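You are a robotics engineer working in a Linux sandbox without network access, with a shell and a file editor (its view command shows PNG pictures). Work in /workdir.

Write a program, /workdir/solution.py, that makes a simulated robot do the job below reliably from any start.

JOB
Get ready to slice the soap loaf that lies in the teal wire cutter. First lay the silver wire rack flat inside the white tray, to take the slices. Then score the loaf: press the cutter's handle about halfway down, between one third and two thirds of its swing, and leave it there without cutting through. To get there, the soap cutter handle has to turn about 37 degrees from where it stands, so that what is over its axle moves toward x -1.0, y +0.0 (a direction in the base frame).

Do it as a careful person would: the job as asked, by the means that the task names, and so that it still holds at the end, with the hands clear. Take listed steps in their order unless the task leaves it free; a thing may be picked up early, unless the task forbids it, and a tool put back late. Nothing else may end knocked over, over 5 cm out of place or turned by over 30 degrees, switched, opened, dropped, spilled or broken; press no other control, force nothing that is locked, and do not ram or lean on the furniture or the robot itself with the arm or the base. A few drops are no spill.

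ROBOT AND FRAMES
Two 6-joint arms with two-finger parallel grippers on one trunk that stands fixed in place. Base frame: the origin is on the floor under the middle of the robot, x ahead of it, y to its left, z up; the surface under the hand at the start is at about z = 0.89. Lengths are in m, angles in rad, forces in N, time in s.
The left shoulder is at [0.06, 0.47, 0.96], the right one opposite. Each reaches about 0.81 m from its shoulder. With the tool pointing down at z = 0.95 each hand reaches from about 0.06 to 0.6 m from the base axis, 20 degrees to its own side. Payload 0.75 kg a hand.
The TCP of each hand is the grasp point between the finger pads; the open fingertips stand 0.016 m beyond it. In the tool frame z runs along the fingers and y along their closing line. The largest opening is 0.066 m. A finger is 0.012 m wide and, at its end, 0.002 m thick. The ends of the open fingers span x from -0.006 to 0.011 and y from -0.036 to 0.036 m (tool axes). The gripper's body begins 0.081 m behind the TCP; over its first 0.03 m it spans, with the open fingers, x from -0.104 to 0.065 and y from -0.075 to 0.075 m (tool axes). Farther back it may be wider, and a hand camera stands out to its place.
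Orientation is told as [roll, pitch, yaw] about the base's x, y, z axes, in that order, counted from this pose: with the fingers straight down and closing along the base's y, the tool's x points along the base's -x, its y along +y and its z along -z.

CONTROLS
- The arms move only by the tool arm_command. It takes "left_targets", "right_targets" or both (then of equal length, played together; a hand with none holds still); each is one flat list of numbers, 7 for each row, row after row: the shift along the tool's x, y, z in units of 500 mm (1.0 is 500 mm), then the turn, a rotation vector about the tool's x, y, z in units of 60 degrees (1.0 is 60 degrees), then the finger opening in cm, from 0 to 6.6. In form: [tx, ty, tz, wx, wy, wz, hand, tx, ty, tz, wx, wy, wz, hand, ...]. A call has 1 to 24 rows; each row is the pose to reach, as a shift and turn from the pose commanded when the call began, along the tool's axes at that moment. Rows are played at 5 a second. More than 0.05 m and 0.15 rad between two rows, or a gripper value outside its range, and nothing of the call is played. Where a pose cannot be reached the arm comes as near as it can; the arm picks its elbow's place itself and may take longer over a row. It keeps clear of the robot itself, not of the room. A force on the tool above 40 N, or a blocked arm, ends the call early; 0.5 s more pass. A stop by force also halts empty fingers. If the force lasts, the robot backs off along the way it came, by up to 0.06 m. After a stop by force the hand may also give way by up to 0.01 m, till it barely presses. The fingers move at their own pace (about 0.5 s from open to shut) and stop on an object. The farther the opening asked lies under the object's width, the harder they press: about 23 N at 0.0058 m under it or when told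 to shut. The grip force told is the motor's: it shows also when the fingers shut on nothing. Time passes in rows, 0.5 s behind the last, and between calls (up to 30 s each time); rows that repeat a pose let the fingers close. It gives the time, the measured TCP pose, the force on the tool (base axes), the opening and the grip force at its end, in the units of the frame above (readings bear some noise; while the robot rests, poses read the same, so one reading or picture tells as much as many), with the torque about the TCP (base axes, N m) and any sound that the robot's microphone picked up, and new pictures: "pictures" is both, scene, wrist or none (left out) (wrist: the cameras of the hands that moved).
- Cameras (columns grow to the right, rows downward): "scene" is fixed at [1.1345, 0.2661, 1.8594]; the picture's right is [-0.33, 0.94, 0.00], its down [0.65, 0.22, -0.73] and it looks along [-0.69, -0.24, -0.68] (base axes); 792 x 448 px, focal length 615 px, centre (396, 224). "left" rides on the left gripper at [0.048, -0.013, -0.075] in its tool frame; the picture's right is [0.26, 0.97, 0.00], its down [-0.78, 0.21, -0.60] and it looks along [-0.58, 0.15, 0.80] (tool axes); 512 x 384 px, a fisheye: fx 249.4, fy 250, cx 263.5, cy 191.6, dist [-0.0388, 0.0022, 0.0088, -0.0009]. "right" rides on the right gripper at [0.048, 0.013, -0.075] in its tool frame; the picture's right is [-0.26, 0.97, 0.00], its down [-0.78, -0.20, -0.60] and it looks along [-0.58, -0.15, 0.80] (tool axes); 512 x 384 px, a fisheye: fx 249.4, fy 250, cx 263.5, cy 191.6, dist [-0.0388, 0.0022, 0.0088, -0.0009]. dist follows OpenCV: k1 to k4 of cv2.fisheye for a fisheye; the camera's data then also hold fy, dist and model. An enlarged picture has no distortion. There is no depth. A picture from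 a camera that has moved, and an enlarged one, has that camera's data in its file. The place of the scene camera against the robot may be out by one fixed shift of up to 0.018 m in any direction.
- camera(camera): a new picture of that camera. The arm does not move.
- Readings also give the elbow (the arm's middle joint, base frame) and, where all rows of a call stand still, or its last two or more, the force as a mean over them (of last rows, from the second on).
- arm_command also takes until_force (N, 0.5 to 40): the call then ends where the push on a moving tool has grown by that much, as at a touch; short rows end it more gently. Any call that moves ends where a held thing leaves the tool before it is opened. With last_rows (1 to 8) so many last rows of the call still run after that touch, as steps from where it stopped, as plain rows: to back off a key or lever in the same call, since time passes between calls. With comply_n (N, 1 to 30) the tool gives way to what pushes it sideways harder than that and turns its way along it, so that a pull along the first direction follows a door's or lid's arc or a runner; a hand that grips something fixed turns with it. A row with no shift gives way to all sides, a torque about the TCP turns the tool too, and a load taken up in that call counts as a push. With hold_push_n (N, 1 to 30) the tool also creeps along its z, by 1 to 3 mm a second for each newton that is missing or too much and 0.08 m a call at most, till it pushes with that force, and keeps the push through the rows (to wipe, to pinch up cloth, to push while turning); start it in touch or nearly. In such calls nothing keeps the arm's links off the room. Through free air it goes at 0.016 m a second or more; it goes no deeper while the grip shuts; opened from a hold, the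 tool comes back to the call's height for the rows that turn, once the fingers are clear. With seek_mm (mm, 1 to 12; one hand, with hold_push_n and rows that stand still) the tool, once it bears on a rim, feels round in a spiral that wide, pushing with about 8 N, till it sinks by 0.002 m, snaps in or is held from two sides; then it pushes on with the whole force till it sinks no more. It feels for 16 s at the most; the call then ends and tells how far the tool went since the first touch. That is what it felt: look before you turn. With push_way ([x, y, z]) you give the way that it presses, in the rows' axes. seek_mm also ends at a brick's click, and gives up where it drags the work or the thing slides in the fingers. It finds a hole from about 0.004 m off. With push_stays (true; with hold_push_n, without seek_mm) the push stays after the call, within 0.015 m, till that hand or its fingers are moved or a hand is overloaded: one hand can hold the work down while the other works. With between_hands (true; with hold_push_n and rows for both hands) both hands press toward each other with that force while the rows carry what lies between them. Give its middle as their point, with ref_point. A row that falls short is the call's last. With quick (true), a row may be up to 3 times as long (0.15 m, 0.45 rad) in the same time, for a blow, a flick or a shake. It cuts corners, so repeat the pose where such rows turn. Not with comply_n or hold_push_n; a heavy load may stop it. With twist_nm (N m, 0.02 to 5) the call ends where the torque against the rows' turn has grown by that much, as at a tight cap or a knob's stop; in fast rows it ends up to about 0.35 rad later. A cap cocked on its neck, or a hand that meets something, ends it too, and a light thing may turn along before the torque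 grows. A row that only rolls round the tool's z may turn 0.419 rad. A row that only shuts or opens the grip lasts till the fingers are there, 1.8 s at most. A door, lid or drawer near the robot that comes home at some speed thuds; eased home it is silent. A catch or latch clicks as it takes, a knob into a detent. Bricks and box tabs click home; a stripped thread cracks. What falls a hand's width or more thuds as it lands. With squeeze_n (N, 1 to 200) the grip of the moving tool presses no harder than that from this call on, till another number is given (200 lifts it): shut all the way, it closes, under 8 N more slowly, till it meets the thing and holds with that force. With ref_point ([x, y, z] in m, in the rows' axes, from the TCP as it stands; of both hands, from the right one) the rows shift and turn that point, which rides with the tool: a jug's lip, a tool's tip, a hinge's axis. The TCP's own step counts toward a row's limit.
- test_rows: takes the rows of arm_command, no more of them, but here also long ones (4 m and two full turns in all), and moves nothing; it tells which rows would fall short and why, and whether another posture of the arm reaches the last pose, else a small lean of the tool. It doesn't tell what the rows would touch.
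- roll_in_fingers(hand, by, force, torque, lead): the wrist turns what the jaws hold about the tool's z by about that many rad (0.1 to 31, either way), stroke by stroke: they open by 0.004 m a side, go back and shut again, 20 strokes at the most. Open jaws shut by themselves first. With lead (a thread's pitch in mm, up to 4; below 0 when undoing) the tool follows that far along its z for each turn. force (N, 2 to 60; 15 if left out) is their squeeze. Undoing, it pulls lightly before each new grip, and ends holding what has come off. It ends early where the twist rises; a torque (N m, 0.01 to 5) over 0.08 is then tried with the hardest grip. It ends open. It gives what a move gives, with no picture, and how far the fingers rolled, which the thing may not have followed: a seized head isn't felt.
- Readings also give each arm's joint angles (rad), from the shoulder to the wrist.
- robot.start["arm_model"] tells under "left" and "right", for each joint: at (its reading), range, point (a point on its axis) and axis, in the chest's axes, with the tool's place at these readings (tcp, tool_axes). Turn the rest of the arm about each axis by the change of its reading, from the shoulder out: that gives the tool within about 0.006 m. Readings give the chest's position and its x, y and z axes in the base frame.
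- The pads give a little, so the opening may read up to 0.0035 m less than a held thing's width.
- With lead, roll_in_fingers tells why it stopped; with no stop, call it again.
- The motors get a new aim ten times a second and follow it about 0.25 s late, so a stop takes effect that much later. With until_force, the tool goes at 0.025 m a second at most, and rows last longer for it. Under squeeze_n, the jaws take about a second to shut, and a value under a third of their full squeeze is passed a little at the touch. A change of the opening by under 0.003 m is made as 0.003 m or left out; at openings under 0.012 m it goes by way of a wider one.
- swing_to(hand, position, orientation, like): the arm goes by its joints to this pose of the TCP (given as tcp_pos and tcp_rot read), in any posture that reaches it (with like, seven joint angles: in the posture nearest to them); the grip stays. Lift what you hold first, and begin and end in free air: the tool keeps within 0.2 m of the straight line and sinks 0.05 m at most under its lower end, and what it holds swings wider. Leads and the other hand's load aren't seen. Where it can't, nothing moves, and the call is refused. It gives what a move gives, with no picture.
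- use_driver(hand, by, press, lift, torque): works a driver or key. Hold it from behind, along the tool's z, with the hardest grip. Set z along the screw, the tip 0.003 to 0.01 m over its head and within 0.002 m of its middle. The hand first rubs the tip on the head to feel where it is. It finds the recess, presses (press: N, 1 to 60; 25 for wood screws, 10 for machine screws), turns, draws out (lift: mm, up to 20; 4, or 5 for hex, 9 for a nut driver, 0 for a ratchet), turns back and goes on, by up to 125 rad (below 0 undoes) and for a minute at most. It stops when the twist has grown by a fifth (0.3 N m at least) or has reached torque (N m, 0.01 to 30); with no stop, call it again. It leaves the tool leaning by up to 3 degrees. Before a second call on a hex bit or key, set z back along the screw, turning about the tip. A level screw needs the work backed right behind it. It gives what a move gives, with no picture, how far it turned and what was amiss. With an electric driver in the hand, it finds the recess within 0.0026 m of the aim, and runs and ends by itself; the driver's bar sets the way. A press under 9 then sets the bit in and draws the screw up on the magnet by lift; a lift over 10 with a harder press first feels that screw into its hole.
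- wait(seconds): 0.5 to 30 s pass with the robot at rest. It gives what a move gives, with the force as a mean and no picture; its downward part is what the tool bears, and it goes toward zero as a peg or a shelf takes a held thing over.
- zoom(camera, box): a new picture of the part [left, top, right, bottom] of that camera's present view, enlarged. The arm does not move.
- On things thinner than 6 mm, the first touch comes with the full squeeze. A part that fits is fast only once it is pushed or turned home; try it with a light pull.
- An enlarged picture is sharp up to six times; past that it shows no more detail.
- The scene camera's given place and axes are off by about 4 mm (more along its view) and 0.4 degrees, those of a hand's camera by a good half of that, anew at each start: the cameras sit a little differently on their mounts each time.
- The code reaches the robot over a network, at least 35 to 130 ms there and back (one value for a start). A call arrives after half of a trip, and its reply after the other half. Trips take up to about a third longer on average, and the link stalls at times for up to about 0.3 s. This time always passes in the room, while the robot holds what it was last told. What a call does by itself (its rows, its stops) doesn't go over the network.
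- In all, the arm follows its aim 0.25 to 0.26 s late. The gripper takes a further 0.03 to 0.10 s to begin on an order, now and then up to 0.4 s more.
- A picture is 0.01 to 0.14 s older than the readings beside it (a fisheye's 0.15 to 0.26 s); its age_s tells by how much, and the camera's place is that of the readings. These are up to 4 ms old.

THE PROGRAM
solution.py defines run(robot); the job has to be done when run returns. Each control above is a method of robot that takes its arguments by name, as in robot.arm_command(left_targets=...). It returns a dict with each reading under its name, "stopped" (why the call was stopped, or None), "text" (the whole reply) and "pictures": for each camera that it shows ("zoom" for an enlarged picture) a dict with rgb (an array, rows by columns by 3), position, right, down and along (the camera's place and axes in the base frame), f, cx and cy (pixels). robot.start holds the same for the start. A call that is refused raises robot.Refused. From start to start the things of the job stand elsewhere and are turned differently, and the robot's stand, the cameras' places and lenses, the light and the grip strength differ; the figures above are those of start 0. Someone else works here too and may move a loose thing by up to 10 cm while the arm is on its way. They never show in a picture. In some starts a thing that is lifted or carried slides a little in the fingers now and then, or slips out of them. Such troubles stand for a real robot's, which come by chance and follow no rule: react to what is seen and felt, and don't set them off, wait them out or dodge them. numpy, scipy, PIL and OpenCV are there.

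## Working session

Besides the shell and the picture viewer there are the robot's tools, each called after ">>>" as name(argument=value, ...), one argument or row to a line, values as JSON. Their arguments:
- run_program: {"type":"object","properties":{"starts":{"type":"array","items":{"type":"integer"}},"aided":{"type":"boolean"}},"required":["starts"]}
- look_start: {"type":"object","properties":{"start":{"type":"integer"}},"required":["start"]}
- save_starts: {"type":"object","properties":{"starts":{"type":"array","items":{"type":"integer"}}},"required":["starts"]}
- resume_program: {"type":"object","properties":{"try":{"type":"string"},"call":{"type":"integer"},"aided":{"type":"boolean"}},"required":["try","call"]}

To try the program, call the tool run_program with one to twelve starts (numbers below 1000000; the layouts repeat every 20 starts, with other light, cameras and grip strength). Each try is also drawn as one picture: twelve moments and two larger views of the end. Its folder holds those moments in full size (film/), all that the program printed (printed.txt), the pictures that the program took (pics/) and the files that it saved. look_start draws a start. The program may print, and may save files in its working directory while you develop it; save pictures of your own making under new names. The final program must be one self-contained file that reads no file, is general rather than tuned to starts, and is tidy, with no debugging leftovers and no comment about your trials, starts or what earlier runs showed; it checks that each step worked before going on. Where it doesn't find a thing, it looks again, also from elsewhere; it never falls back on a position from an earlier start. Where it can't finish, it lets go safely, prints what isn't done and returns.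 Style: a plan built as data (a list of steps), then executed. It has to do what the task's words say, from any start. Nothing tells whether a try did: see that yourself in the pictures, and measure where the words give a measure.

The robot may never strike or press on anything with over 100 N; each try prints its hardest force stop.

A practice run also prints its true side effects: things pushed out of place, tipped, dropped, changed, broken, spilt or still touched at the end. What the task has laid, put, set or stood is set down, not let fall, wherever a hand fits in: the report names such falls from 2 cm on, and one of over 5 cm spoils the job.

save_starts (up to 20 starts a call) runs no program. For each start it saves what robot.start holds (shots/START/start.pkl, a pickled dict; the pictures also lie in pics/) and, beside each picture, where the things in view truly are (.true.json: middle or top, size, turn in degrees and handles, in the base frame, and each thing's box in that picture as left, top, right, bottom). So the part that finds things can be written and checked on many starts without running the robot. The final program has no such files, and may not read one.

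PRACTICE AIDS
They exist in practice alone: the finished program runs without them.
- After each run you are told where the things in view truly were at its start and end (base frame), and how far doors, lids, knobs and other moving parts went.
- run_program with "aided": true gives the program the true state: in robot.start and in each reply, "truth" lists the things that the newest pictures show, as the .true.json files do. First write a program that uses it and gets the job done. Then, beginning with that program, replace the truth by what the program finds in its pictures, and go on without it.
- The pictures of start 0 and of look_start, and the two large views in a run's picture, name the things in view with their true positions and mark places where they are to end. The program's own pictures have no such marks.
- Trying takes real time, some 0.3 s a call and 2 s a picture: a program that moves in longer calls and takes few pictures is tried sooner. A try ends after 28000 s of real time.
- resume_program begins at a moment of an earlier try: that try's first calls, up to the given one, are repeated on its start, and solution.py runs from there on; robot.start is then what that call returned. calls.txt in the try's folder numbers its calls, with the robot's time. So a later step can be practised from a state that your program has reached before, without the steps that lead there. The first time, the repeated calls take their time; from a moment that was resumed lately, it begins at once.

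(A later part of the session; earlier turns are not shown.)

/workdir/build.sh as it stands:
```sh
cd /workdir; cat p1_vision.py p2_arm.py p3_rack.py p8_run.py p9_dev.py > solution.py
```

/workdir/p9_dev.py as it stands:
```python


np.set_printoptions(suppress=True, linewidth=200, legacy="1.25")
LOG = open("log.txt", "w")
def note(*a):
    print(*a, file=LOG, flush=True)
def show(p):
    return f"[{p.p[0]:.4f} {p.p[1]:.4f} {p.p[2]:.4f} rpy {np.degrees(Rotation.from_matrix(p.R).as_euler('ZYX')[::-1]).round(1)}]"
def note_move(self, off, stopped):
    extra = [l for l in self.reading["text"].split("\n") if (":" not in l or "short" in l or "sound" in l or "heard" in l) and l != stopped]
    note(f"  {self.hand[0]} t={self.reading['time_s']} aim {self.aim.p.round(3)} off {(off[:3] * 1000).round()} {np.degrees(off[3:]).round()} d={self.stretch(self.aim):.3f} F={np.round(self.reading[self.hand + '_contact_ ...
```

View /workdir/runs/028_start114/film.png

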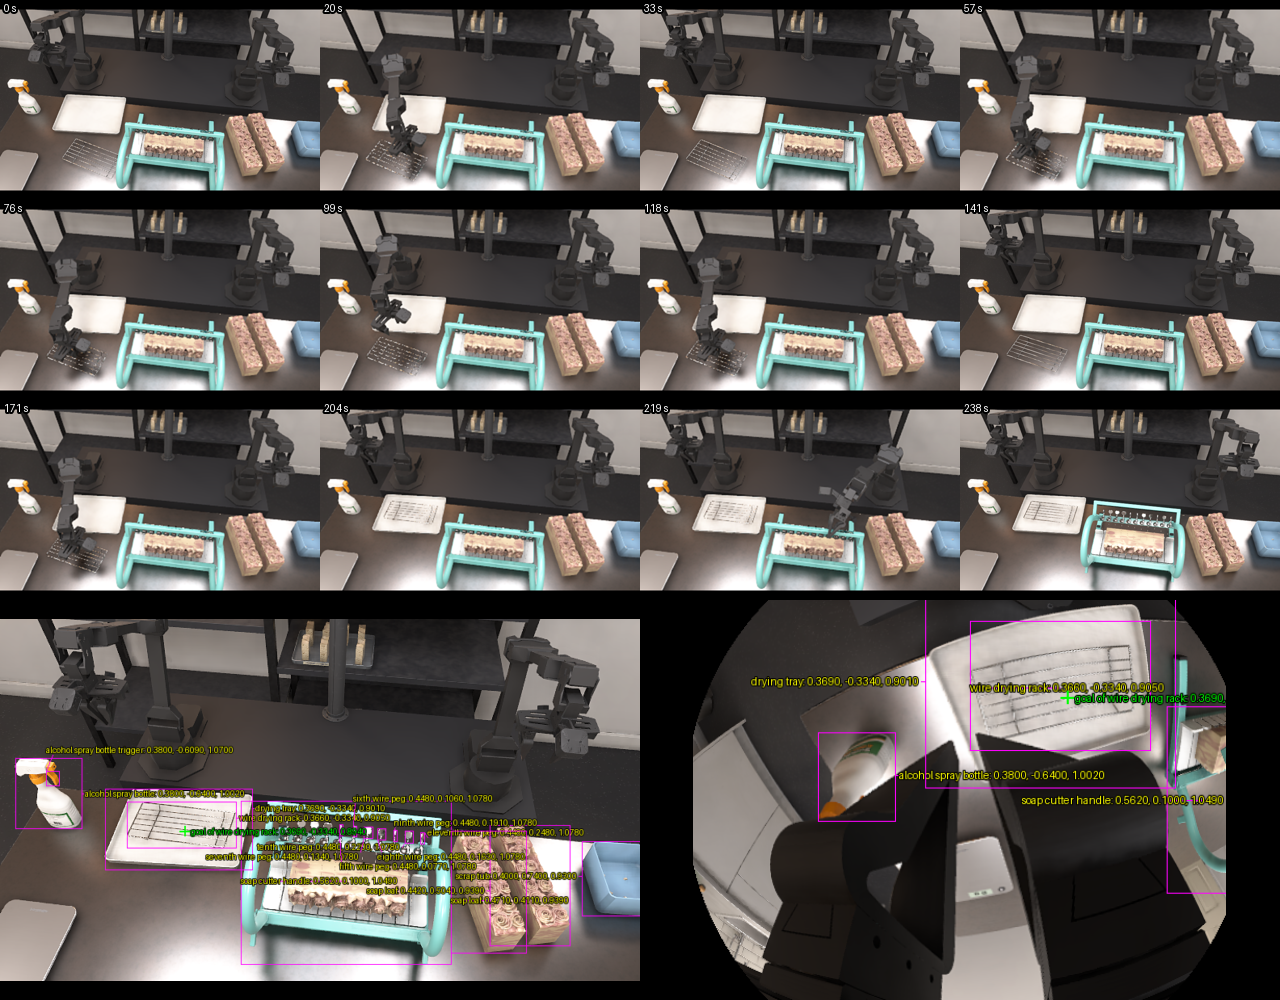

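View /workdir/runs/028_start112/film.png

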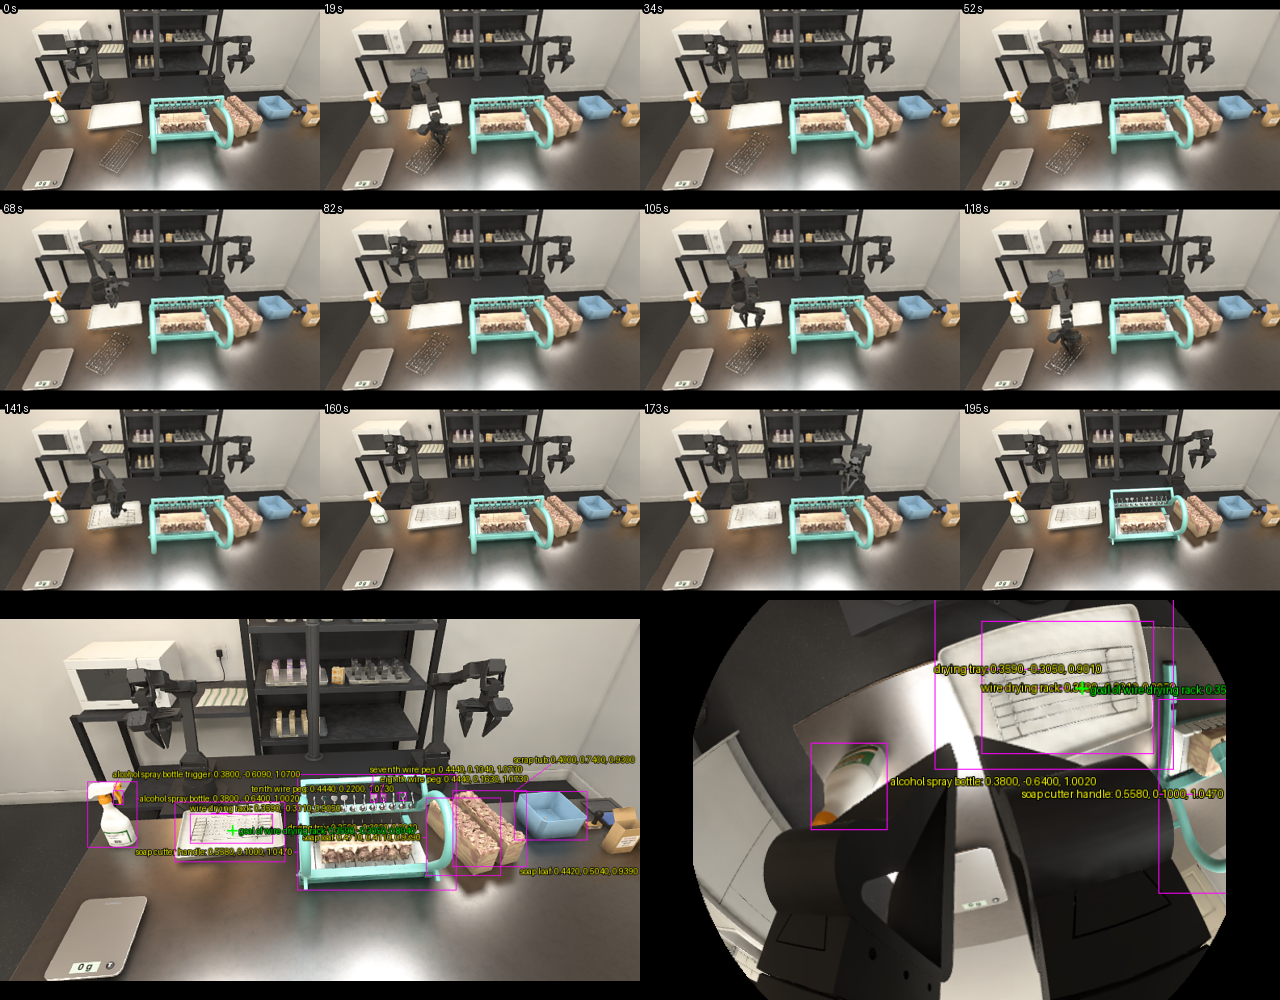

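```bash
cd /workdir && cp solution.py solution_v2_12of12.py && for s in 114 112 120; do echo == $s; awk '{printf "%s:%s:%s ", $1,$2,substr($4,1,3)}' runs/028_start$s/calls.txt; echo; ls runs/028_start$s/pics | grep png | tr '\n' ' '; echo; done
```

```text
== 114
1:0.3:cam 2:2.3:zoo 3:11.0:arm 4:12.2:arm 5:12.3:cam 6:15.7:arm 7:15.8:cam 8:19.8:arm 9:19.9:cam 10:25.5:arm 11:30.9:arm 12:32.5:arm 13:32.6:cam 14:34.8:zoo 15:45.4:arm 16:47.0:arm 17:47.0:cam 18:50.4:arm 19:50.5:cam 20:54.2:arm 21:54.4:cam 22:57.3:arm 23:57.4:cam 24:60.7:arm 25:60.8:cam 26:64.3:arm 27:64.4:cam 28:65.3:zoo 29:65.5:zoo 30:68.3:arm 31:68.4:cam 32:70.3:arm 33:72.0:arm 34:73.6:arm 35:74.6:arm 36:76.2:arm 37:78.3:arm 38:83.7:arm 39:85.2:arm 40:85.3:cam 41:87.7:zoo 42:98.6:arm 43:100.0:arm 44:100.1:cam 45:103.8:arm 46:103.8:cam 47:107.7:arm 48:107.8:cam 49:111.2:arm 50:111.3:cam 51:114.8:arm 52:115.0:cam 53:118.5:arm 54:118.6:cam 55:119.4:zoo 56:119.5:zoo 57:122.4:arm 58:122.5:cam 59:124.5:arm 60:126.3:arm 61:128.1:arm 62:129.1:arm 63:130.1:arm 64:131.7:arm 65:133.7:arm 66:139.1:arm 67:140.5:arm 68:140.6:cam 69:142.8:zoo 70:153.3:arm 71:154.5:arm 72:154.6:cam 73:157.8:arm 74:157.9:cam 75:161.5:arm 76:161.6:cam 77:164.6:arm 78:164.7:cam 79:167.9:arm 80:167.9:cam 81:171.2:arm 82:171.2:cam 83:171.9:zoo 84:172.1:zoo 85:174.8:arm 86:174.8:cam 87:176.9:arm 88:178.1:arm 89:179.4:arm 90:179.5:cam 91:181.4:arm 92:182.6:arm 93:183.8:arm 94:183.9:cam 95:185.8:arm 96:187.0:arm 97:188.2:arm 98:188.3:cam 99:190.0:arm 100:190.1:cam 101:190.8:zoo 102:192.9:arm 103:193.9:arm 104:194.9:arm 105:196.3:arm 106:198.3:arm 107:203.7:arm 108:203.8:cam 109:205.7:zoo 110:207.5:cam 111:212.9:arm 112:213.0:cam 113:216.0:arm 114:216.1:cam 115:219.0:arm 116:219.0:cam 117:221.1:arm 118:222.7:arm 119:227.4:arm 120:228.4:arm 121:230.8:arm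 122:233.4:arm 123:237.4:arm 124:237.5:cam 
000_left.png 000_right.png 000_scene.png 001_scene.png 002_zoom.png 006_right.png 008_right.png 011_right.png 017_scene.png 018_zoom.png 022_right.png 025_right.png 027_right.png 030_right.png 032_right.png 035_right.png 036_zoom.png 037_zoom.png 039_right.png 051_scene.png 052_zoom.png 056_right.png 058_right.png 061_right.png 064_right.png 066_right.png 069_right.png 070_zoom.png 071_zoom.png 073_right.png 085_scene.png 086_zoom.png 090_right.png 092_right.png 095_right.png 097_right.png 099_right.png 102_right.png 103_zoom.png 104_zoom.png 106_right.png 110_right.png 115_right.png 119_right.png 121_right.png 122_zoom.png 131_scene.png 132_zoom.png 133_scene.png 135_left.png 137_left.png 140_left.png 149_scene.png 
== 112
1:0.4:cam 2:2.7:zoo 3:11.2:arm 4:12.1:arm 5:12.2:cam 6:15.7:arm 7:15.8:cam 8:19.3:arm 9:19.5:cam 10:28.1:arm 11:33.6:arm 12:33.7:cam 13:35.8:zoo 14:43.1:arm 15:44.6:arm 16:44.7:cam 17:51.7:arm 18:57.2:arm 19:58.2:arm 20:58.3:cam 21:60.3:zoo 22:67.8:arm 23:69.3:arm 24:69.4:cam 25:76.5:arm 26:81.9:arm 27:83.0:arm 28:83.1:cam 29:85.5:zoo 30:93.3:arm 31:94.8:arm 32:94.9:cam 33:105.2:arm 34:106.9:arm 35:107.0:cam 36:111.1:arm 37:111.2:cam 38:114.6:arm 39:114.7:cam 40:118.4:arm 41:118.5:cam 42:122.1:arm 43:122.2:cam 44:123.1:zoo 45:123.3:zoo 46:126.2:arm 47:126.3:cam 48:128.6:arm 49:130.0:arm 50:131.4:arm 51:131.5:cam 52:133.7:arm 53:135.2:arm 54:136.6:arm 55:136.7:cam 56:138.6:arm 57:139.8:arm 58:141.1:arm 59:141.2:cam 60:143.1:arm 61:144.3:arm 62:145.6:arm 63:145.7:cam 64:146.5:zoo 65:148.8:arm 66:149.8:arm 67:150.8:arm 68:152.5:arm 69:154.3:arm 70:159.8:arm 71:159.9:cam 72:161.8:zoo 73:163.7:cam 74:169.2:arm 75:169.3:cam 76:172.7:arm 77:172.8:cam 78:176.2:arm 79:176.3:cam 80:178.5:arm 81:180.1:arm 82:185.2:arm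 83:186.4:arm 84:188.1:arm 85:190.7:arm 86:194.7:arm 87:194.9:cam 
000_left.png 000_right.png 000_scene.png 001_scene.png 002_zoom.png 006_right.png 008_right.png 011_right.png 016_scene.png 017_zoom.png 021_right.png 027_scene.png 028_zoom.png 032_right.png 038_scene.png 039_zoom.png 043_right.png 047_right.png 050_right.png 052_right.png 055_right.png 057_right.png 058_zoom.png 059_zoom.png 062_right.png 066_right.png 071_right.png 076_right.png 080_right.png 081_zoom.png 090_scene.png 091_zoom.png 092_scene.png 094_left.png 097_left.png 099_left.png 108_scene.png 
== 120
1:0.3:cam 2:2.4:zoo 3:11.0:arm 4:13.4:arm 5:13.5:cam 6:17.1:arm 7:17.2:cam 8:21.2:arm 9:21.3:cam 10:29.7:arm 11:35.1:arm 12:37.7:arm 13:37.8:cam 14:40.0:zoo 15:50.8:arm 16:53.6:arm 17:53.7:cam 18:57.2:arm 19:57.2:cam 20:61.3:arm 21:61.4:cam 22:64.6:arm 23:64.7:cam 24:67.8:arm 25:67.9:cam 26:71.0:arm 27:71.1:cam 28:71.9:zoo 29:72.1:zoo 30:74.8:arm 31:76.0:arm 32:77.2:arm 33:78.5:arm 34:79.7:arm 35:80.9:arm 36:82.1:arm 37:83.3:arm 38:84.7:arm 39:85.7:arm 40:87.1:arm 41:88.9:arm 42:94.5:arm 43:96.5:arm 44:96.6:cam 45:99.0:zoo 46:109.5:arm 47:111.5:arm 48:111.6:cam 49:115.2:arm 50:115.2:cam 51:119.2:arm 52:119.3:cam 53:122.7:arm 54:122.8:cam 55:126.1:arm 56:126.2:cam 57:129.2:arm 58:129.3:cam 59:132.4:arm 60:132.5:cam 61:136.4:arm 62:138.0:arm 63:139.6:arm 64:145.0:arm 65:147.2:arm 66:147.3:cam 67:149.4:zoo 68:159.2:arm 69:161.2:arm 70:161.3:cam 71:164.6:arm 72:164.7:cam 73:168.2:arm 74:168.3:cam 75:171.7:arm 76:171.8:cam 77:174.5:arm 78:174.6:cam 79:177.9:arm 80:178.0:cam 81:178.8:zoo 82:178.9:zoo 83:181.6:arm 84:181.7:cam 85:183.6:arm 86:185.3:arm 87:187.3:arm 88:188.3:arm 89:189.9:arm 90:191.9:arm 91:197.3:arm 92:199.3:arm 93:199.5:cam 94:201.3:zoo 95:211.5:arm 96:213.5:arm 97:213.6:cam 98:216.8:arm 99:216.9:cam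 100:220.5:arm 101:220.6:cam 102:223.8:arm 103:223.9:cam 104:226.5:arm 105:226.6:cam 106:229.4:arm 107:229.5:cam 108:232.6:arm 109:232.7:cam 110:233.5:zoo 111:233.6:zoo 112:236.2:arm 113:236.3:cam 114:238.2:arm 115:239.4:arm 116:240.6:arm 117:241.8:arm 118:241.9:cam 119:243.8:arm 120:245.1:arm 121:246.5:arm 122:246.6:cam 123:248.5:arm 124:249.7:arm 125:249.8:cam 126:250.4:zoo 127:252.5:arm 128:253.5:arm 129:254.5:arm 130:255.5:arm 131:256.9:arm 132:258.9:arm 133:264.3:arm 134:265.5:arm 135:265.6:cam 136:267.3:zoo 137:269.4:cam 138:274.9:arm 139:274.9:cam 140:278.1:arm 141:278.1:cam 142:281.2:arm 143:281.3:cam 144:283.4:arm 145:285.2:arm 146:290.2:arm 147:291.6:arm 148:293.3:arm 149:295.9:arm 150:299.9:arm 151:300.0:cam 
000_left.png 000_right.png 000_scene.png 001_scene.png 002_zoom.png 006_right.png 009_right.png 011_right.png 017_scene.png 018_zoom.png 022_right.png 025_right.png 027_right.png 030_right.png 032_right.png 035_right.png 036_zoom.png 037_zoom.png 056_scene.png 057_zoom.png 061_right.png 063_right.png 066_right.png 068_right.png 071_right.png 073_right.png 075_right.png 083_scene.png 084_zoom.png 088_right.png 090_right.png 093_right.png 095_right.png 097_right.png 100_right.png 101_zoom.png 102_zoom.png 104_right.png 115_scene.png 116_zoom.png 120_right.png 122_right.png 124_right.png 127_right.png 129_right.png 131_right.png 133_right.png 134_zoom.png 135_zoom.png 138_right.png 143_right.png 147_right.png 151_right.png 152_zoom.png 162_scene.png 163_zoom.png 164_scene.png 166_left.png 168_left.png 170_left.png 179_scene.png 
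```

```bash
cd /workdir && python -c "
from PIL import Image
d='runs/028_start112/pics/'
fs=['011_right','021_right','032_right','043_right','047_right','028_zoom']
W=Image.new('RGB',(1536,768))
for i,f in enumerate(fs): W.paste(Image.open(d+f+'.png').convert('RGB').resize((512,384)),((i%3)*512,(i//3)*384))
W.save('v112.png')
"; sh build.sh; sed -n 262,325p p1_vision.py
```

```text
        return pose, strength * np.exp(-0.5 * (misses(pose) / blur) ** 2), seen


# ---------------------------------------------------------------- the rack

# The rack's frame: x along the wires, origin in the middle of the wires' plane.
RACK_HALF_LENGTH, RACK_HALF_WIDTH, RACK_HEIGHT = 0.125, 0.055, 0.0205
WIRE_SPACING = 0.01657
INNER_WIRES = WIRE_SPACING * np.arange(-2, 3)
SKIDS = (-0.0954, 0.081)
RACK = Outline(
    [([-RACK_HALF_LENGTH, y, 0], [RACK_HALF_LENGTH, y, 0], 0.0011) for y in INNER_WIRES]
    + [([-0.12, y, 0], [0.12, y, 0], 0.0016) for y in (-RACK_HALF_WIDTH, RACK_HALF_WIDTH)]
    + [([x, -0.05, 0], [x, 0.05, 0], 0.0016) for x in (-RACK_HALF_LENGTH, RACK_HALF_LENGTH)]
    + [([x, -0.044, -0.0195], [x, 0.044, -0.0195], 0.0014) for x in SKIDS],
    piece=0.018)
CROSSWISE = RACK.line >= 7
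LOOKALIKES = [Pose.flat(along, 0, 0, end) for along in 0.007 * np.arange(-3, 4) for end in (0, np.pi)]
LEVEL = (0.02, 0.02, 0.0002, 0.001, 0.001, 0.2)
TILTED = (0.02, 0.02, 0.0005, 0.1, 0.1, 0.2)
FREE = (0.02, 0.02, 0.02, 0.1, 0.1, 0.2)


def search_rack(view, middle, within, yaws, heights, slack):
    """The rack's pose, looked for round middle at these turns and heights, or None."""
    cell = 0.0015
    marks = view.thin_marks(middle)
    blurred = cv2.GaussianBlur(marks, (0, 0), max(0.3, 0.4 * cell / view.metres_per_pixel(middle)))

    def comb(image):
        long, short = [smooth(image, 0.002 / cell, axis) - smooth(image, 0.005 / cell, axis) for axis in (0, 1)]
        wires = [*INNER_WIRES, -RACK_HALF_WIDTH, RACK_HALF_WIDTH]
        return (lines_at(long, wires, cell, 2 * RACK_HALF_LENGTH, 0)
                + lines_at(short, [-RACK_HALF_LENGTH, RACK_HALF_LENGTH], cell, 2 * RACK_HALF_WIDTH, 1))

    found = []
    for height in heights:
        at = middle + height * UP
        tops = seen_from_above(view, [blurred * view.clear], at, within + 0.15, cell)
        found += search_level(tops, comb, at, within, cell, yaws, 3)
    return fit_rack(view, distinct(found, 10), slack, LOOKALIKES, least=20)


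def fit_rack(view, guesses, slack, lookalikes=(), least=12):
    """The rack's pose near one of these guesses or their lookalikes; None if too little of it shows."""
    marks = view.thin_marks(guesses[0].p)

    def best_of(poses):
        fits = [RACK.fit(view, marks, pose, slack) for pose in poses]
        return max(fits, key=lambda f: (f[1] - 0.25 * f[2]) @ (1 + CROSSWISE))

    pose, support, seen = best_of(guesses)
    if slack is not LEVEL:
        pose, support, seen = best_of([pose @ Pose([0, 0, 0], turn([roll, 0, 0])) for roll in 0.06 * np.arange(-3, 4)])
    if lookalikes:
        pose, support, seen = best_of([pose @ other for other in lookalikes])
    DEBUG["rack"] = (round(support.sum(), 1), int(seen.sum()), round(support[CROSSWISE].sum(), 1), int(seen[CROSSWISE].sum()))
    wires_show = support.sum() > max(least, (0.68 if view.fisheye else 0.55) * seen.sum())
    ends_show = support[CROSSWISE].sum() >= 0.35 * (seen[CROSSWISE].sum() - 3)
    return pose if wires_show and ends_show else None


# ---------------------------------------------------------------- the tray
```

View /workdir/v112.png

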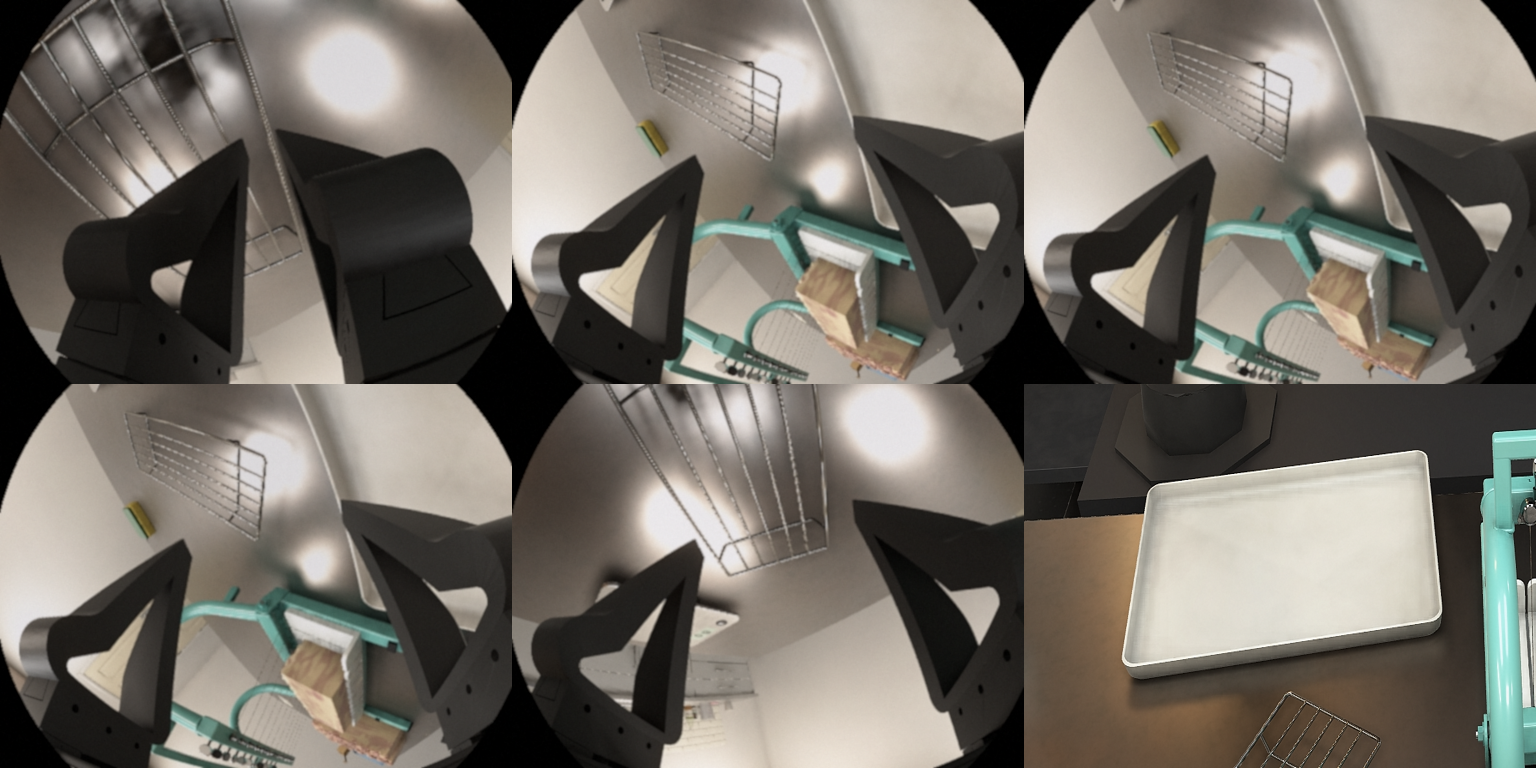

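>>> run_program(
  starts=[112,114,120],
)

```text
start 112: the program ran to its end; ended at 108 s after 64 calls; force stops 0; side effects: none; picture: runs/029_start112/film.png
truly, at the start (base frame, m): wire drying rack middle [0.652, -0.235, 0.901], turned 150.0 degrees; white drying tray top [0.359, -0.305, 0.894], turned -85.0 degrees; soap cutter handle middle [0.636, 0.1, 1.049], turned to 74.0 degrees (shut 0.0, open 74.0); alcohol spray bottle trigger middle [0.38, -0.609, 1.07], turned to -0.0 degrees (shut 0.0, open 20.0); soap loaf middle [0.442, 0.504, 0.939], turned -166.0 degrees; alcohol spray bottle middle [0.38, -0.64, 1.002], turned -90.0 degrees; soap loaf middle [0.471, 0.411, 0.939], turned -166.0 degrees; drying tray middle [0.359, -0.305, 0.901], turned -85.0 degrees; tenth wire peg middle [0.559, 0.22, 1.138], turned to -0.0 degrees (shut 0.0, open 360.0); scrap tub middle [0.4, 0.74, 0.93], turned 93.0 degrees; ninth wire peg middle [0.559, 0.191, 1.138], turned to 0.0 degrees (shut 0.0, open 360.0); eighth wire peg middle [0.559, 0.163, 1.138], turned to -0.0 degrees (shut 0.0, open 360.0); seventh wire peg middle [0.559, 0.134, 1.138], turned to -0.0 degrees (shut 0.0, open 360.0); sixth wire peg middle [0.559, 0.105, 1.138], turned to 0.0 degrees (shut 0.0, open 360.0)
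truly, at the end (base frame, m): wire drying rack middle [0.361, -0.299, 0.905], turned 89.0 degrees; white drying tray top [0.359, -0.305, 0.894], turned -85.0 degrees; soap cutter handle middle [0.557, 0.1, 1.047], turned to 36.9 degrees (shut 0.0, open 74.0); alcohol spray bottle trigger middle [0.38, -0.609, 1.07], turned to -0.0 degrees (shut 0.0, open 20.0); alcohol spray bottle middle [0.38, -0.64, 1.002], turned -90.0 degrees; soap loaf middle [0.442, 0.504, 0.939], turned -166.0 degrees; tenth wire peg middle [0.442, 0.22, 1.072], turned to -0.0 degrees (shut 0.0, open 360.0); soap loaf middle [0.471, 0.411, 0.939], turned -166.0 degrees; ninth wire peg middle [0.442, 0.191, 1.072], turned to 0.0 degrees (shut 0.0, open 360.0); drying tray middle [0.359, -0.305, 0.901], turned -85.0 degrees; eighth wire peg middle [0.442, 0.163, 1.072], turned to -0.0 degrees (shut 0.0, open 360.0); seventh wire peg middle [0.442, 0.134, 1.072], turned to -0.0 degrees (shut 0.0, open 360.0); scrap tub middle [0.4, 0.74, 0.93], turned 93.0 degrees; sixth wire peg middle [0.442, 0.105, 1.072], turned to 0.0 degrees (shut 0.0, open 360.0)
truly, parts that move: soap cutter handle turns from 0 (shut) to 74 (open) degrees: 74 at the start, 36.7 to 74 on the way, 36.9 at the end; alcohol spray bottle trigger turns from 0 (shut) to 20 (open) degrees: -0 at the start, -0 to -0 on the way, -0 at the end; tenth wire peg turns from 0 (shut) to 360 (open) degrees: -0 at the start, -0 to -0 on the way, -0 at the end; ninth wire peg turns from 0 (shut) to 360 (open) degrees: 0 at the start, 0 to 0 on the way, 0 at the end; eighth wire peg turns from 0 (shut) to 360 (open) degrees: -0 at the start, -0 to -0 on the way, -0 at the end; seventh wire peg turns from 0 (shut) to 360 (open) degrees: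 -0 at the start, -0 to -0 on the way, -0 at the end; sixth wire peg turns from 0 (shut) to 360 (open) degrees: 0 at the start, 0 to 0 on the way, 0 at the end; first wire peg turns from 0 (shut) to 360 (open) degrees: 0 at the start, 0 to 0 on the way, 0 at the end
Done: lay the wire rack flat inside the tray
Done: press the cutter's handle halfway down

start 114: the program ran to its end; ended at 116 s after 70 calls; force stops 1, the hardest at 40 N; side effects: none; picture: runs/029_start114/film.png
truly, at the start (base frame, m): wire drying rack middle [0.61, -0.25, 0.901], turned -104.0 degrees; white drying tray top [0.369, -0.334, 0.894], turned -87.0 degrees; soap cutter handle middle [0.636, 0.1, 1.049], turned to 74.0 degrees (shut 0.0, open 74.0); alcohol spray bottle trigger middle [0.38, -0.609, 1.07], turned to -0.0 degrees (shut 0.0, open 20.0); soap loaf middle [0.442, 0.504, 0.939], turned -166.0 degrees; alcohol spray bottle middle [0.38, -0.64, 1.002], turned -90.0 degrees; soap loaf middle [0.471, 0.411, 0.939], turned -166.0 degrees; drying tray middle [0.369, -0.334, 0.901], turned -87.0 degrees; scrap tub middle [0.4, 0.74, 0.93], turned 93.0 degrees
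truly, at the end (base frame, m): wire drying rack middle [0.368, -0.334, 0.905], turned -90.0 degrees; white drying tray top [0.369, -0.334, 0.894], turned -87.0 degrees; soap cutter handle middle [0.561, 0.1, 1.048], turned to 38.7 degrees (shut 0.0, open 74.0); alcohol spray bottle trigger middle [0.38, -0.609, 1.07], turned to -0.0 degrees (shut 0.0, open 20.0); alcohol spray bottle middle [0.38, -0.64, 1.002], turned -90.0 degrees; eleventh wire peg middle [0.447, 0.248, 1.076], turned to -0.0 degrees (shut 0.0, open 360.0); soap loaf middle [0.442, 0.504, 0.939], turned -166.0 degrees; soap loaf middle [0.471, 0.411, 0.939], turned -166.0 degrees; tenth wire peg middle [0.447, 0.22, 1.076], turned to -0.0 degrees (shut 0.0, open 360.0); drying tray middle [0.369, -0.334, 0.901], turned -87.0 degrees; ninth wire peg middle [0.447, 0.191, 1.076], turned to 0.0 degrees (shut 0.0, open 360.0); eighth wire peg middle [0.447, 0.163, 1.076], turned to -0.0 degrees (shut 0.0, open 360.0); seventh wire peg middle [0.447, 0.134, 1.076], turned to -0.0 degrees (shut 0.0, open 360.0); scrap tub middle [0.4, 0.74, 0.93], turned 93.0 degrees; sixth wire peg middle [0.447, 0.106, 1.076], turned to 0.0 degrees (shut 0.0, open 360.0); fifth wire peg middle [0.447, 0.077, 1.076], turned to 0.0 degrees (shut 0.0, open 360.0)
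truly, parts that move: soap cutter handle turns from 0 (shut) to 74 (open) degrees: 74 at the start, 38.7 to 74.6 on the way, 38.7 at the end; alcohol spray bottle trigger turns from 0 (shut) to 20 (open) degrees: -0 at the start, -0 to -0 on the way, -0 at the end; first wire peg turns from 0 (shut) to 360 (open) degrees: 0 at the start, 0 to 0 on the way, 0 at the end; second wire peg turns from 0 (shut) to 360 (open) degrees: -0 at the start, -0 to -0 on the way, -0 at the end; third wire peg turns from 0 (shut) to 360 (open) degrees: -0 at the start, -0 to -0 on the way, -0 at the end; fourth wire peg turns from 0 (shut) to 360 (open) degrees: -0 at the start, -0 to -0 on the way, -0 at the end; fifth wire peg turns from 0 (shut) to 360 (open) degrees: 0 at the start, 0 to 0 on the way, 0 at the end; sixth wire peg turns from 0 (shut) to 360 (open) degrees: 0 at the start, 0 to 0 on the way, 0 at the end
Done: lay the wire rack flat inside the tray
Done: press the cutter's handle halfway down

start 120: the program ran to its end; ended at 158 s after 88 calls; force stops 2, the hardest at 40 N; side effects: none; picture: runs/029_start120/film.png
truly, at the start (base frame, m): wire drying rack middle [0.649, -0.273, 0.901], turned -99.0 degrees; white drying tray top [0.39, -0.25, 0.894], turned 90.0 degrees; soap cutter handle middle [0.636, 0.15, 1.049], turned to 74.0 degrees (shut 0.0, open 74.0); alcohol spray bottle trigger middle [0.38, -0.559, 1.07], turned to -0.0 degrees (shut 0.0, open 20.0); alcohol spray bottle middle [0.38, -0.59, 1.002], turned -90.0 degrees; soap loaf middle [0.442, 0.554, 0.939], turned -166.0 degrees; soap loaf middle [0.471, 0.461, 0.939], turned -166.0 degrees; drying tray middle [0.39, -0.25, 0.901], turned 90.0 degrees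; scrap tub middle [0.4, 0.79, 0.93], turned 93.0 degrees; soap loaf middle [0.519, 0.153, 0.954], turned 90.0 degrees
truly, at the end (base frame, m): wire drying rack middle [0.393, -0.254, 0.905], turned -92.0 degrees; white drying tray top [0.39, -0.25, 0.894], turned 90.0 degrees; soap cutter handle middle [0.56, 0.15, 1.048], turned to 38.2 degrees (shut 0.0, open 74.0); alcohol spray bottle trigger middle [0.38, -0.559, 1.07], turned to -0.0 degrees (shut 0.0, open 20.0); alcohol spray bottle middle [0.38, -0.59, 1.002], turned -90.0 degrees; tenth wire peg middle [0.446, 0.27, 1.075], turned to -0.0 degrees (shut 0.0, open 360.0); ninth wire peg middle [0.446, 0.241, 1.075], turned to 0.0 degrees (shut 0.0, open 360.0); soap loaf middle [0.442, 0.554, 0.939], turned -166.0 degrees; soap loaf middle [0.471, 0.461, 0.939], turned -166.0 degrees; eighth wire peg middle [0.446, 0.213, 1.075], turned to -0.0 degrees (shut 0.0, open 360.0); seventh wire peg middle [0.446, 0.184, 1.075], turned to -0.0 degrees (shut 0.0, open 360.0); sixth wire peg middle [0.446, 0.155, 1.075], turned to 0.0 degrees (shut 0.0, open 360.0); drying tray middle [0.39, -0.25, 0.901], turned 90.0 degrees; fourth wire peg middle [0.446, 0.098, 1.075], turned to -0.0 degrees (shut 0.0, open 360.0); scrap tub middle [0.4, 0.79, 0.93], turned 93.0 degrees; third wire peg middle [0.446, 0.07, 1.075], turned to -0.0 degrees (shut 0.0, open 360.0)
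truly, parts that move: soap cutter handle turns from 0 (shut) to 74 (open) degrees: 74 at the start, 38.1 to 74.6 on the way, 38.2 at the end; alcohol spray bottle trigger turns from 0 (shut) to 20 (open) degrees: -0 at the start, -0 to -0 on the way, -0 at the end; first wire peg turns from 0 (shut) to 360 (open) degrees: 0 at the start, 0 to 0 on the way, 0 at the end; kitchen scale tare button slides from 0 (shut) to 2 (open) mm: -0 at the start, -0 to -0 on the way, -0 at the end; second wire peg turns from 0 (shut) to 360 (open) degrees: -0 at the start, -0 to -0 on the way, -0 at the end; third wire peg turns from 0 (shut) to 360 (open) degrees: -0 at the start, -0 to -0 on the way, -0 at the end; fifth wire peg turns from 0 (shut) to 360 (open) degrees: 0 at the start, 0 to 0 on the way, 0 at the end; fourth wire peg turns from 0 (shut) to 360 (open) degrees: -0 at the start, -0 to -0 on the way, -0 at the end
Trouble: the right arm was stopped: stopped in row 6 (right hand): the force on the tool passed its limit at 40 N (the readings are from after the stop); the commanded pose is now the measured one
Done: lay the wire rack flat inside the tray
Done: press the cutter's handle halfway down
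```

```bash
cd /workdir && python summ.py 029; for s in 114 120; do echo ---- $s; grep -n -B7 -A3 "passed its limit" runs/029_start$s/log.txt | cut -c1-170; done; echo; grep -n "^plan\|^rack\|aim" runs/029_start112/log.txt | head -12 | cut -c1-170
```

```text
029_start112 rim0.311 
   [True,1,0,-21,12,1] n=4 w=0.0017 bite=8.1 off[-5,5,1] z: 34 37 38 36 38 h34 h4 h2 h1 h-1 rim-0.031 
   H 0.6 0.56 None 74.0/0.0158 37.6/0.0122 end  37.2 (0.57, 0.75)
029_start114 rim0.224 
   [True,-1,0,-6,9,-1] n=9 w=0.0016 bite=6.2 off[2,4,3] z: 34 35 34 35 33 h31 h4 h0 rim-0.037 
   H 0.55 0.59 0.4 74.5/0.017 F40 38.9/0.0129 end  39.3 (0.65, 0.83)
029_start120 rim0.216 
   [True,-1,0,-9,12,1] n=3 w=0.0018 bite=9.6 off[-4,5,4] z: 32 F40 F40 !!the right arm was stopped: stopped in row 6 (right hand): the force h36 h-3 rim0.155 
   [True,-1,0,-3,3,-1] n=4 w=0.0015 bite=6.4 off[-1,14,3] z: 50 38 35 37 h34 h8 h3 h-1 rim-0.032 
   H 0.56 0.68 0.62 0.57 74.2/0.017 38.2/0.0135 end  38.0 (0.65, 0.83)
---- 114
89-  l t=96.9 aim [0.604 0.15  1.183] off [-2.  1. -4.] [1. 0. 0.] d=0.579 F=[-23.  13. -14.] w=0.05 
90-== grip_handle
91-bar [0.6042 0.1534 1.1802] (0.4, 0.93)
92-  l t=99.1 aim [0.604 0.15  1.185] off [-0.  0. -4.] [ 1. -0. -0.] d=0.580 F=[-24.  15. -16.] w=0.05 
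93-  l t=100.7 aim [0.604 0.15  1.185] off [ 0.  0. -6.] [1. 1. 0.] d=0.580 F=[-11.   6.  -0.] w=0.017 
94-== press_handle
95-angle 74.5 0.017
96:  l t=105.5 aim [0.442 0.149 1.122] off [13.  2. 12.] [-0. -2.  1.] d=0.438 F=[-3.  2. -0.] w=0.0129 stopped in row 22 (left hand): the force on the tool passed its li
97-angle 38.9 0.0129
98-  l t=106.5 aim [0.456 0.151 1.137] off [ 0. -0. -4.] [ 0.  0. -0.] d=0.448 F=[-8.  7. -6.] w=0.0129 
99-  l t=109.0 aim [0.456 0.151 1.137] off [-0. -0. -4.] [ 0.  0. -0.] d=0.448 F=[-1.  1. -2.] w=0.0555 
---- 120
28-== match_frames
29-offset [-0.0035  0.0047  0.0036] [0.6528 -0.2767 0.9104 rpy [  0.    0.  -98.9]] (98.1, 118, 17.0, 22)
30-== move_rack
31-  r t=33.6 aim [ 0.623 -0.281  0.955] off [-2.  1. -7.] [-1.  1.  0.] d=0.602 F=[-31.  -9.  -7.] w=0.0018 
32-  r t=34.8 aim [ 0.621 -0.281  0.962] off [ 0.  1. -9.] [-1.  1. -0.] d=0.602 F=[16.  5.  5.] w=0.0015 
33-   hold [0.6186 -0.2930 0.9461 rpy [  0.4  -0.3 -97.9]] (25.0, 26, 0.4, 1)
34-   slid [-9.9 -0.1 -2.1] [2.4 0.4 0.6] 0.0015
35:  r t=37.5 aim [ 0.598 -0.266  0.976] off [  3.   0. -21.] [-1.  2. -0.] d=0.588 F=[18.  6.  6.] w=0.0015 stopped in row 4 (right hand): the force on the tool passed i
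36:  r t=39.6 aim [ 0.598 -0.266  0.976] off [  1.  -3. -20.] [-1.  2. -0.] d=0.588 F=[-14.  -4.  -4.] w=0.0015 stopped in row 6 (right hand): the force on the tool passe
37:TROUBLE the right arm was stopped: stopped in row 6 (right hand): the force on the tool passed its limit at 40 N (the readings are from after the stop); the commanded 
38-height 0.0364
39-  r t=41.6 aim [ 0.598 -0.268  0.92 ] off [-1. -1. -3.] [-0.  0. -0.] d=0.577 F=[28. 10. 10.] w=0.0015 
40-height -0.0026

3:rack in scene [0.6561 -0.2344 0.9103 rpy [ -1.    1.  150.4]] (115.2, 118, 20.3, 22) beyond rim 0.311
5:plan (True, 1, 0, -15, 15, 1, 0.056, 0.062) [0.3685 -0.3007 0.9145 rpy [ 0.  0. 95.]]
6:  r t=10.5 aim [ 0.624 -0.249  1.026] off [-2.  1. -1.] [-0.  0.  0.] d=0.586 F=[-28. -10. -11.] w=0.066 
7:  r t=11.3 aim [ 0.624 -0.249  1.026] off [-2.  1. -1.] [-0.  0.  0.] d=0.586 F=[-26. -11. -10.] w=0.066 
8:rack [0.6553 -0.2389 0.9090 rpy [  3.4   4.8 152.6]] (84.7, 89, 12.6, 13)
9:plan (True, 1, 0, -21, 12, 1, 0.054, 0.05) [0.3685 -0.3007 0.9145 rpy [ 0.  0. 95.]]
10:  r t=14.7 aim [ 0.637 -0.237  0.994] off [ 1. -1.  3.] [ 0. -0. -0.] d=0.586 F=[4. 2. 6.] w=0.066 
11:rack [0.6546 -0.2358 0.9120 rpy [  2.6   4.4 152.9]] (73.2, 79, 10.4, 11)
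12:plan (True, 1, 0, -21, 12, 1, 0.054, 0.048) [0.3685 -0.3007 0.9145 rpy [ 0.  0. 95.]]
14:  r t=18.2 aim [ 0.64  -0.235  0.948] off [1. 2. 2.] [-0. -0.  0.] d=0.574 F=[3. 1. 5.] w=0.0132 
15:rack [0.6527 -0.2312 0.9117 rpy [  2.7   4.2 153.4]] (35.7, 41, 3.0, 3)
17:  r t=21.5 aim [ 0.645 -0.234  0.935] off [-1.  1. -1.] [-0.  0.  0.] d=0.574 F=[-16.  -7.   0.] w=0.0132 
```

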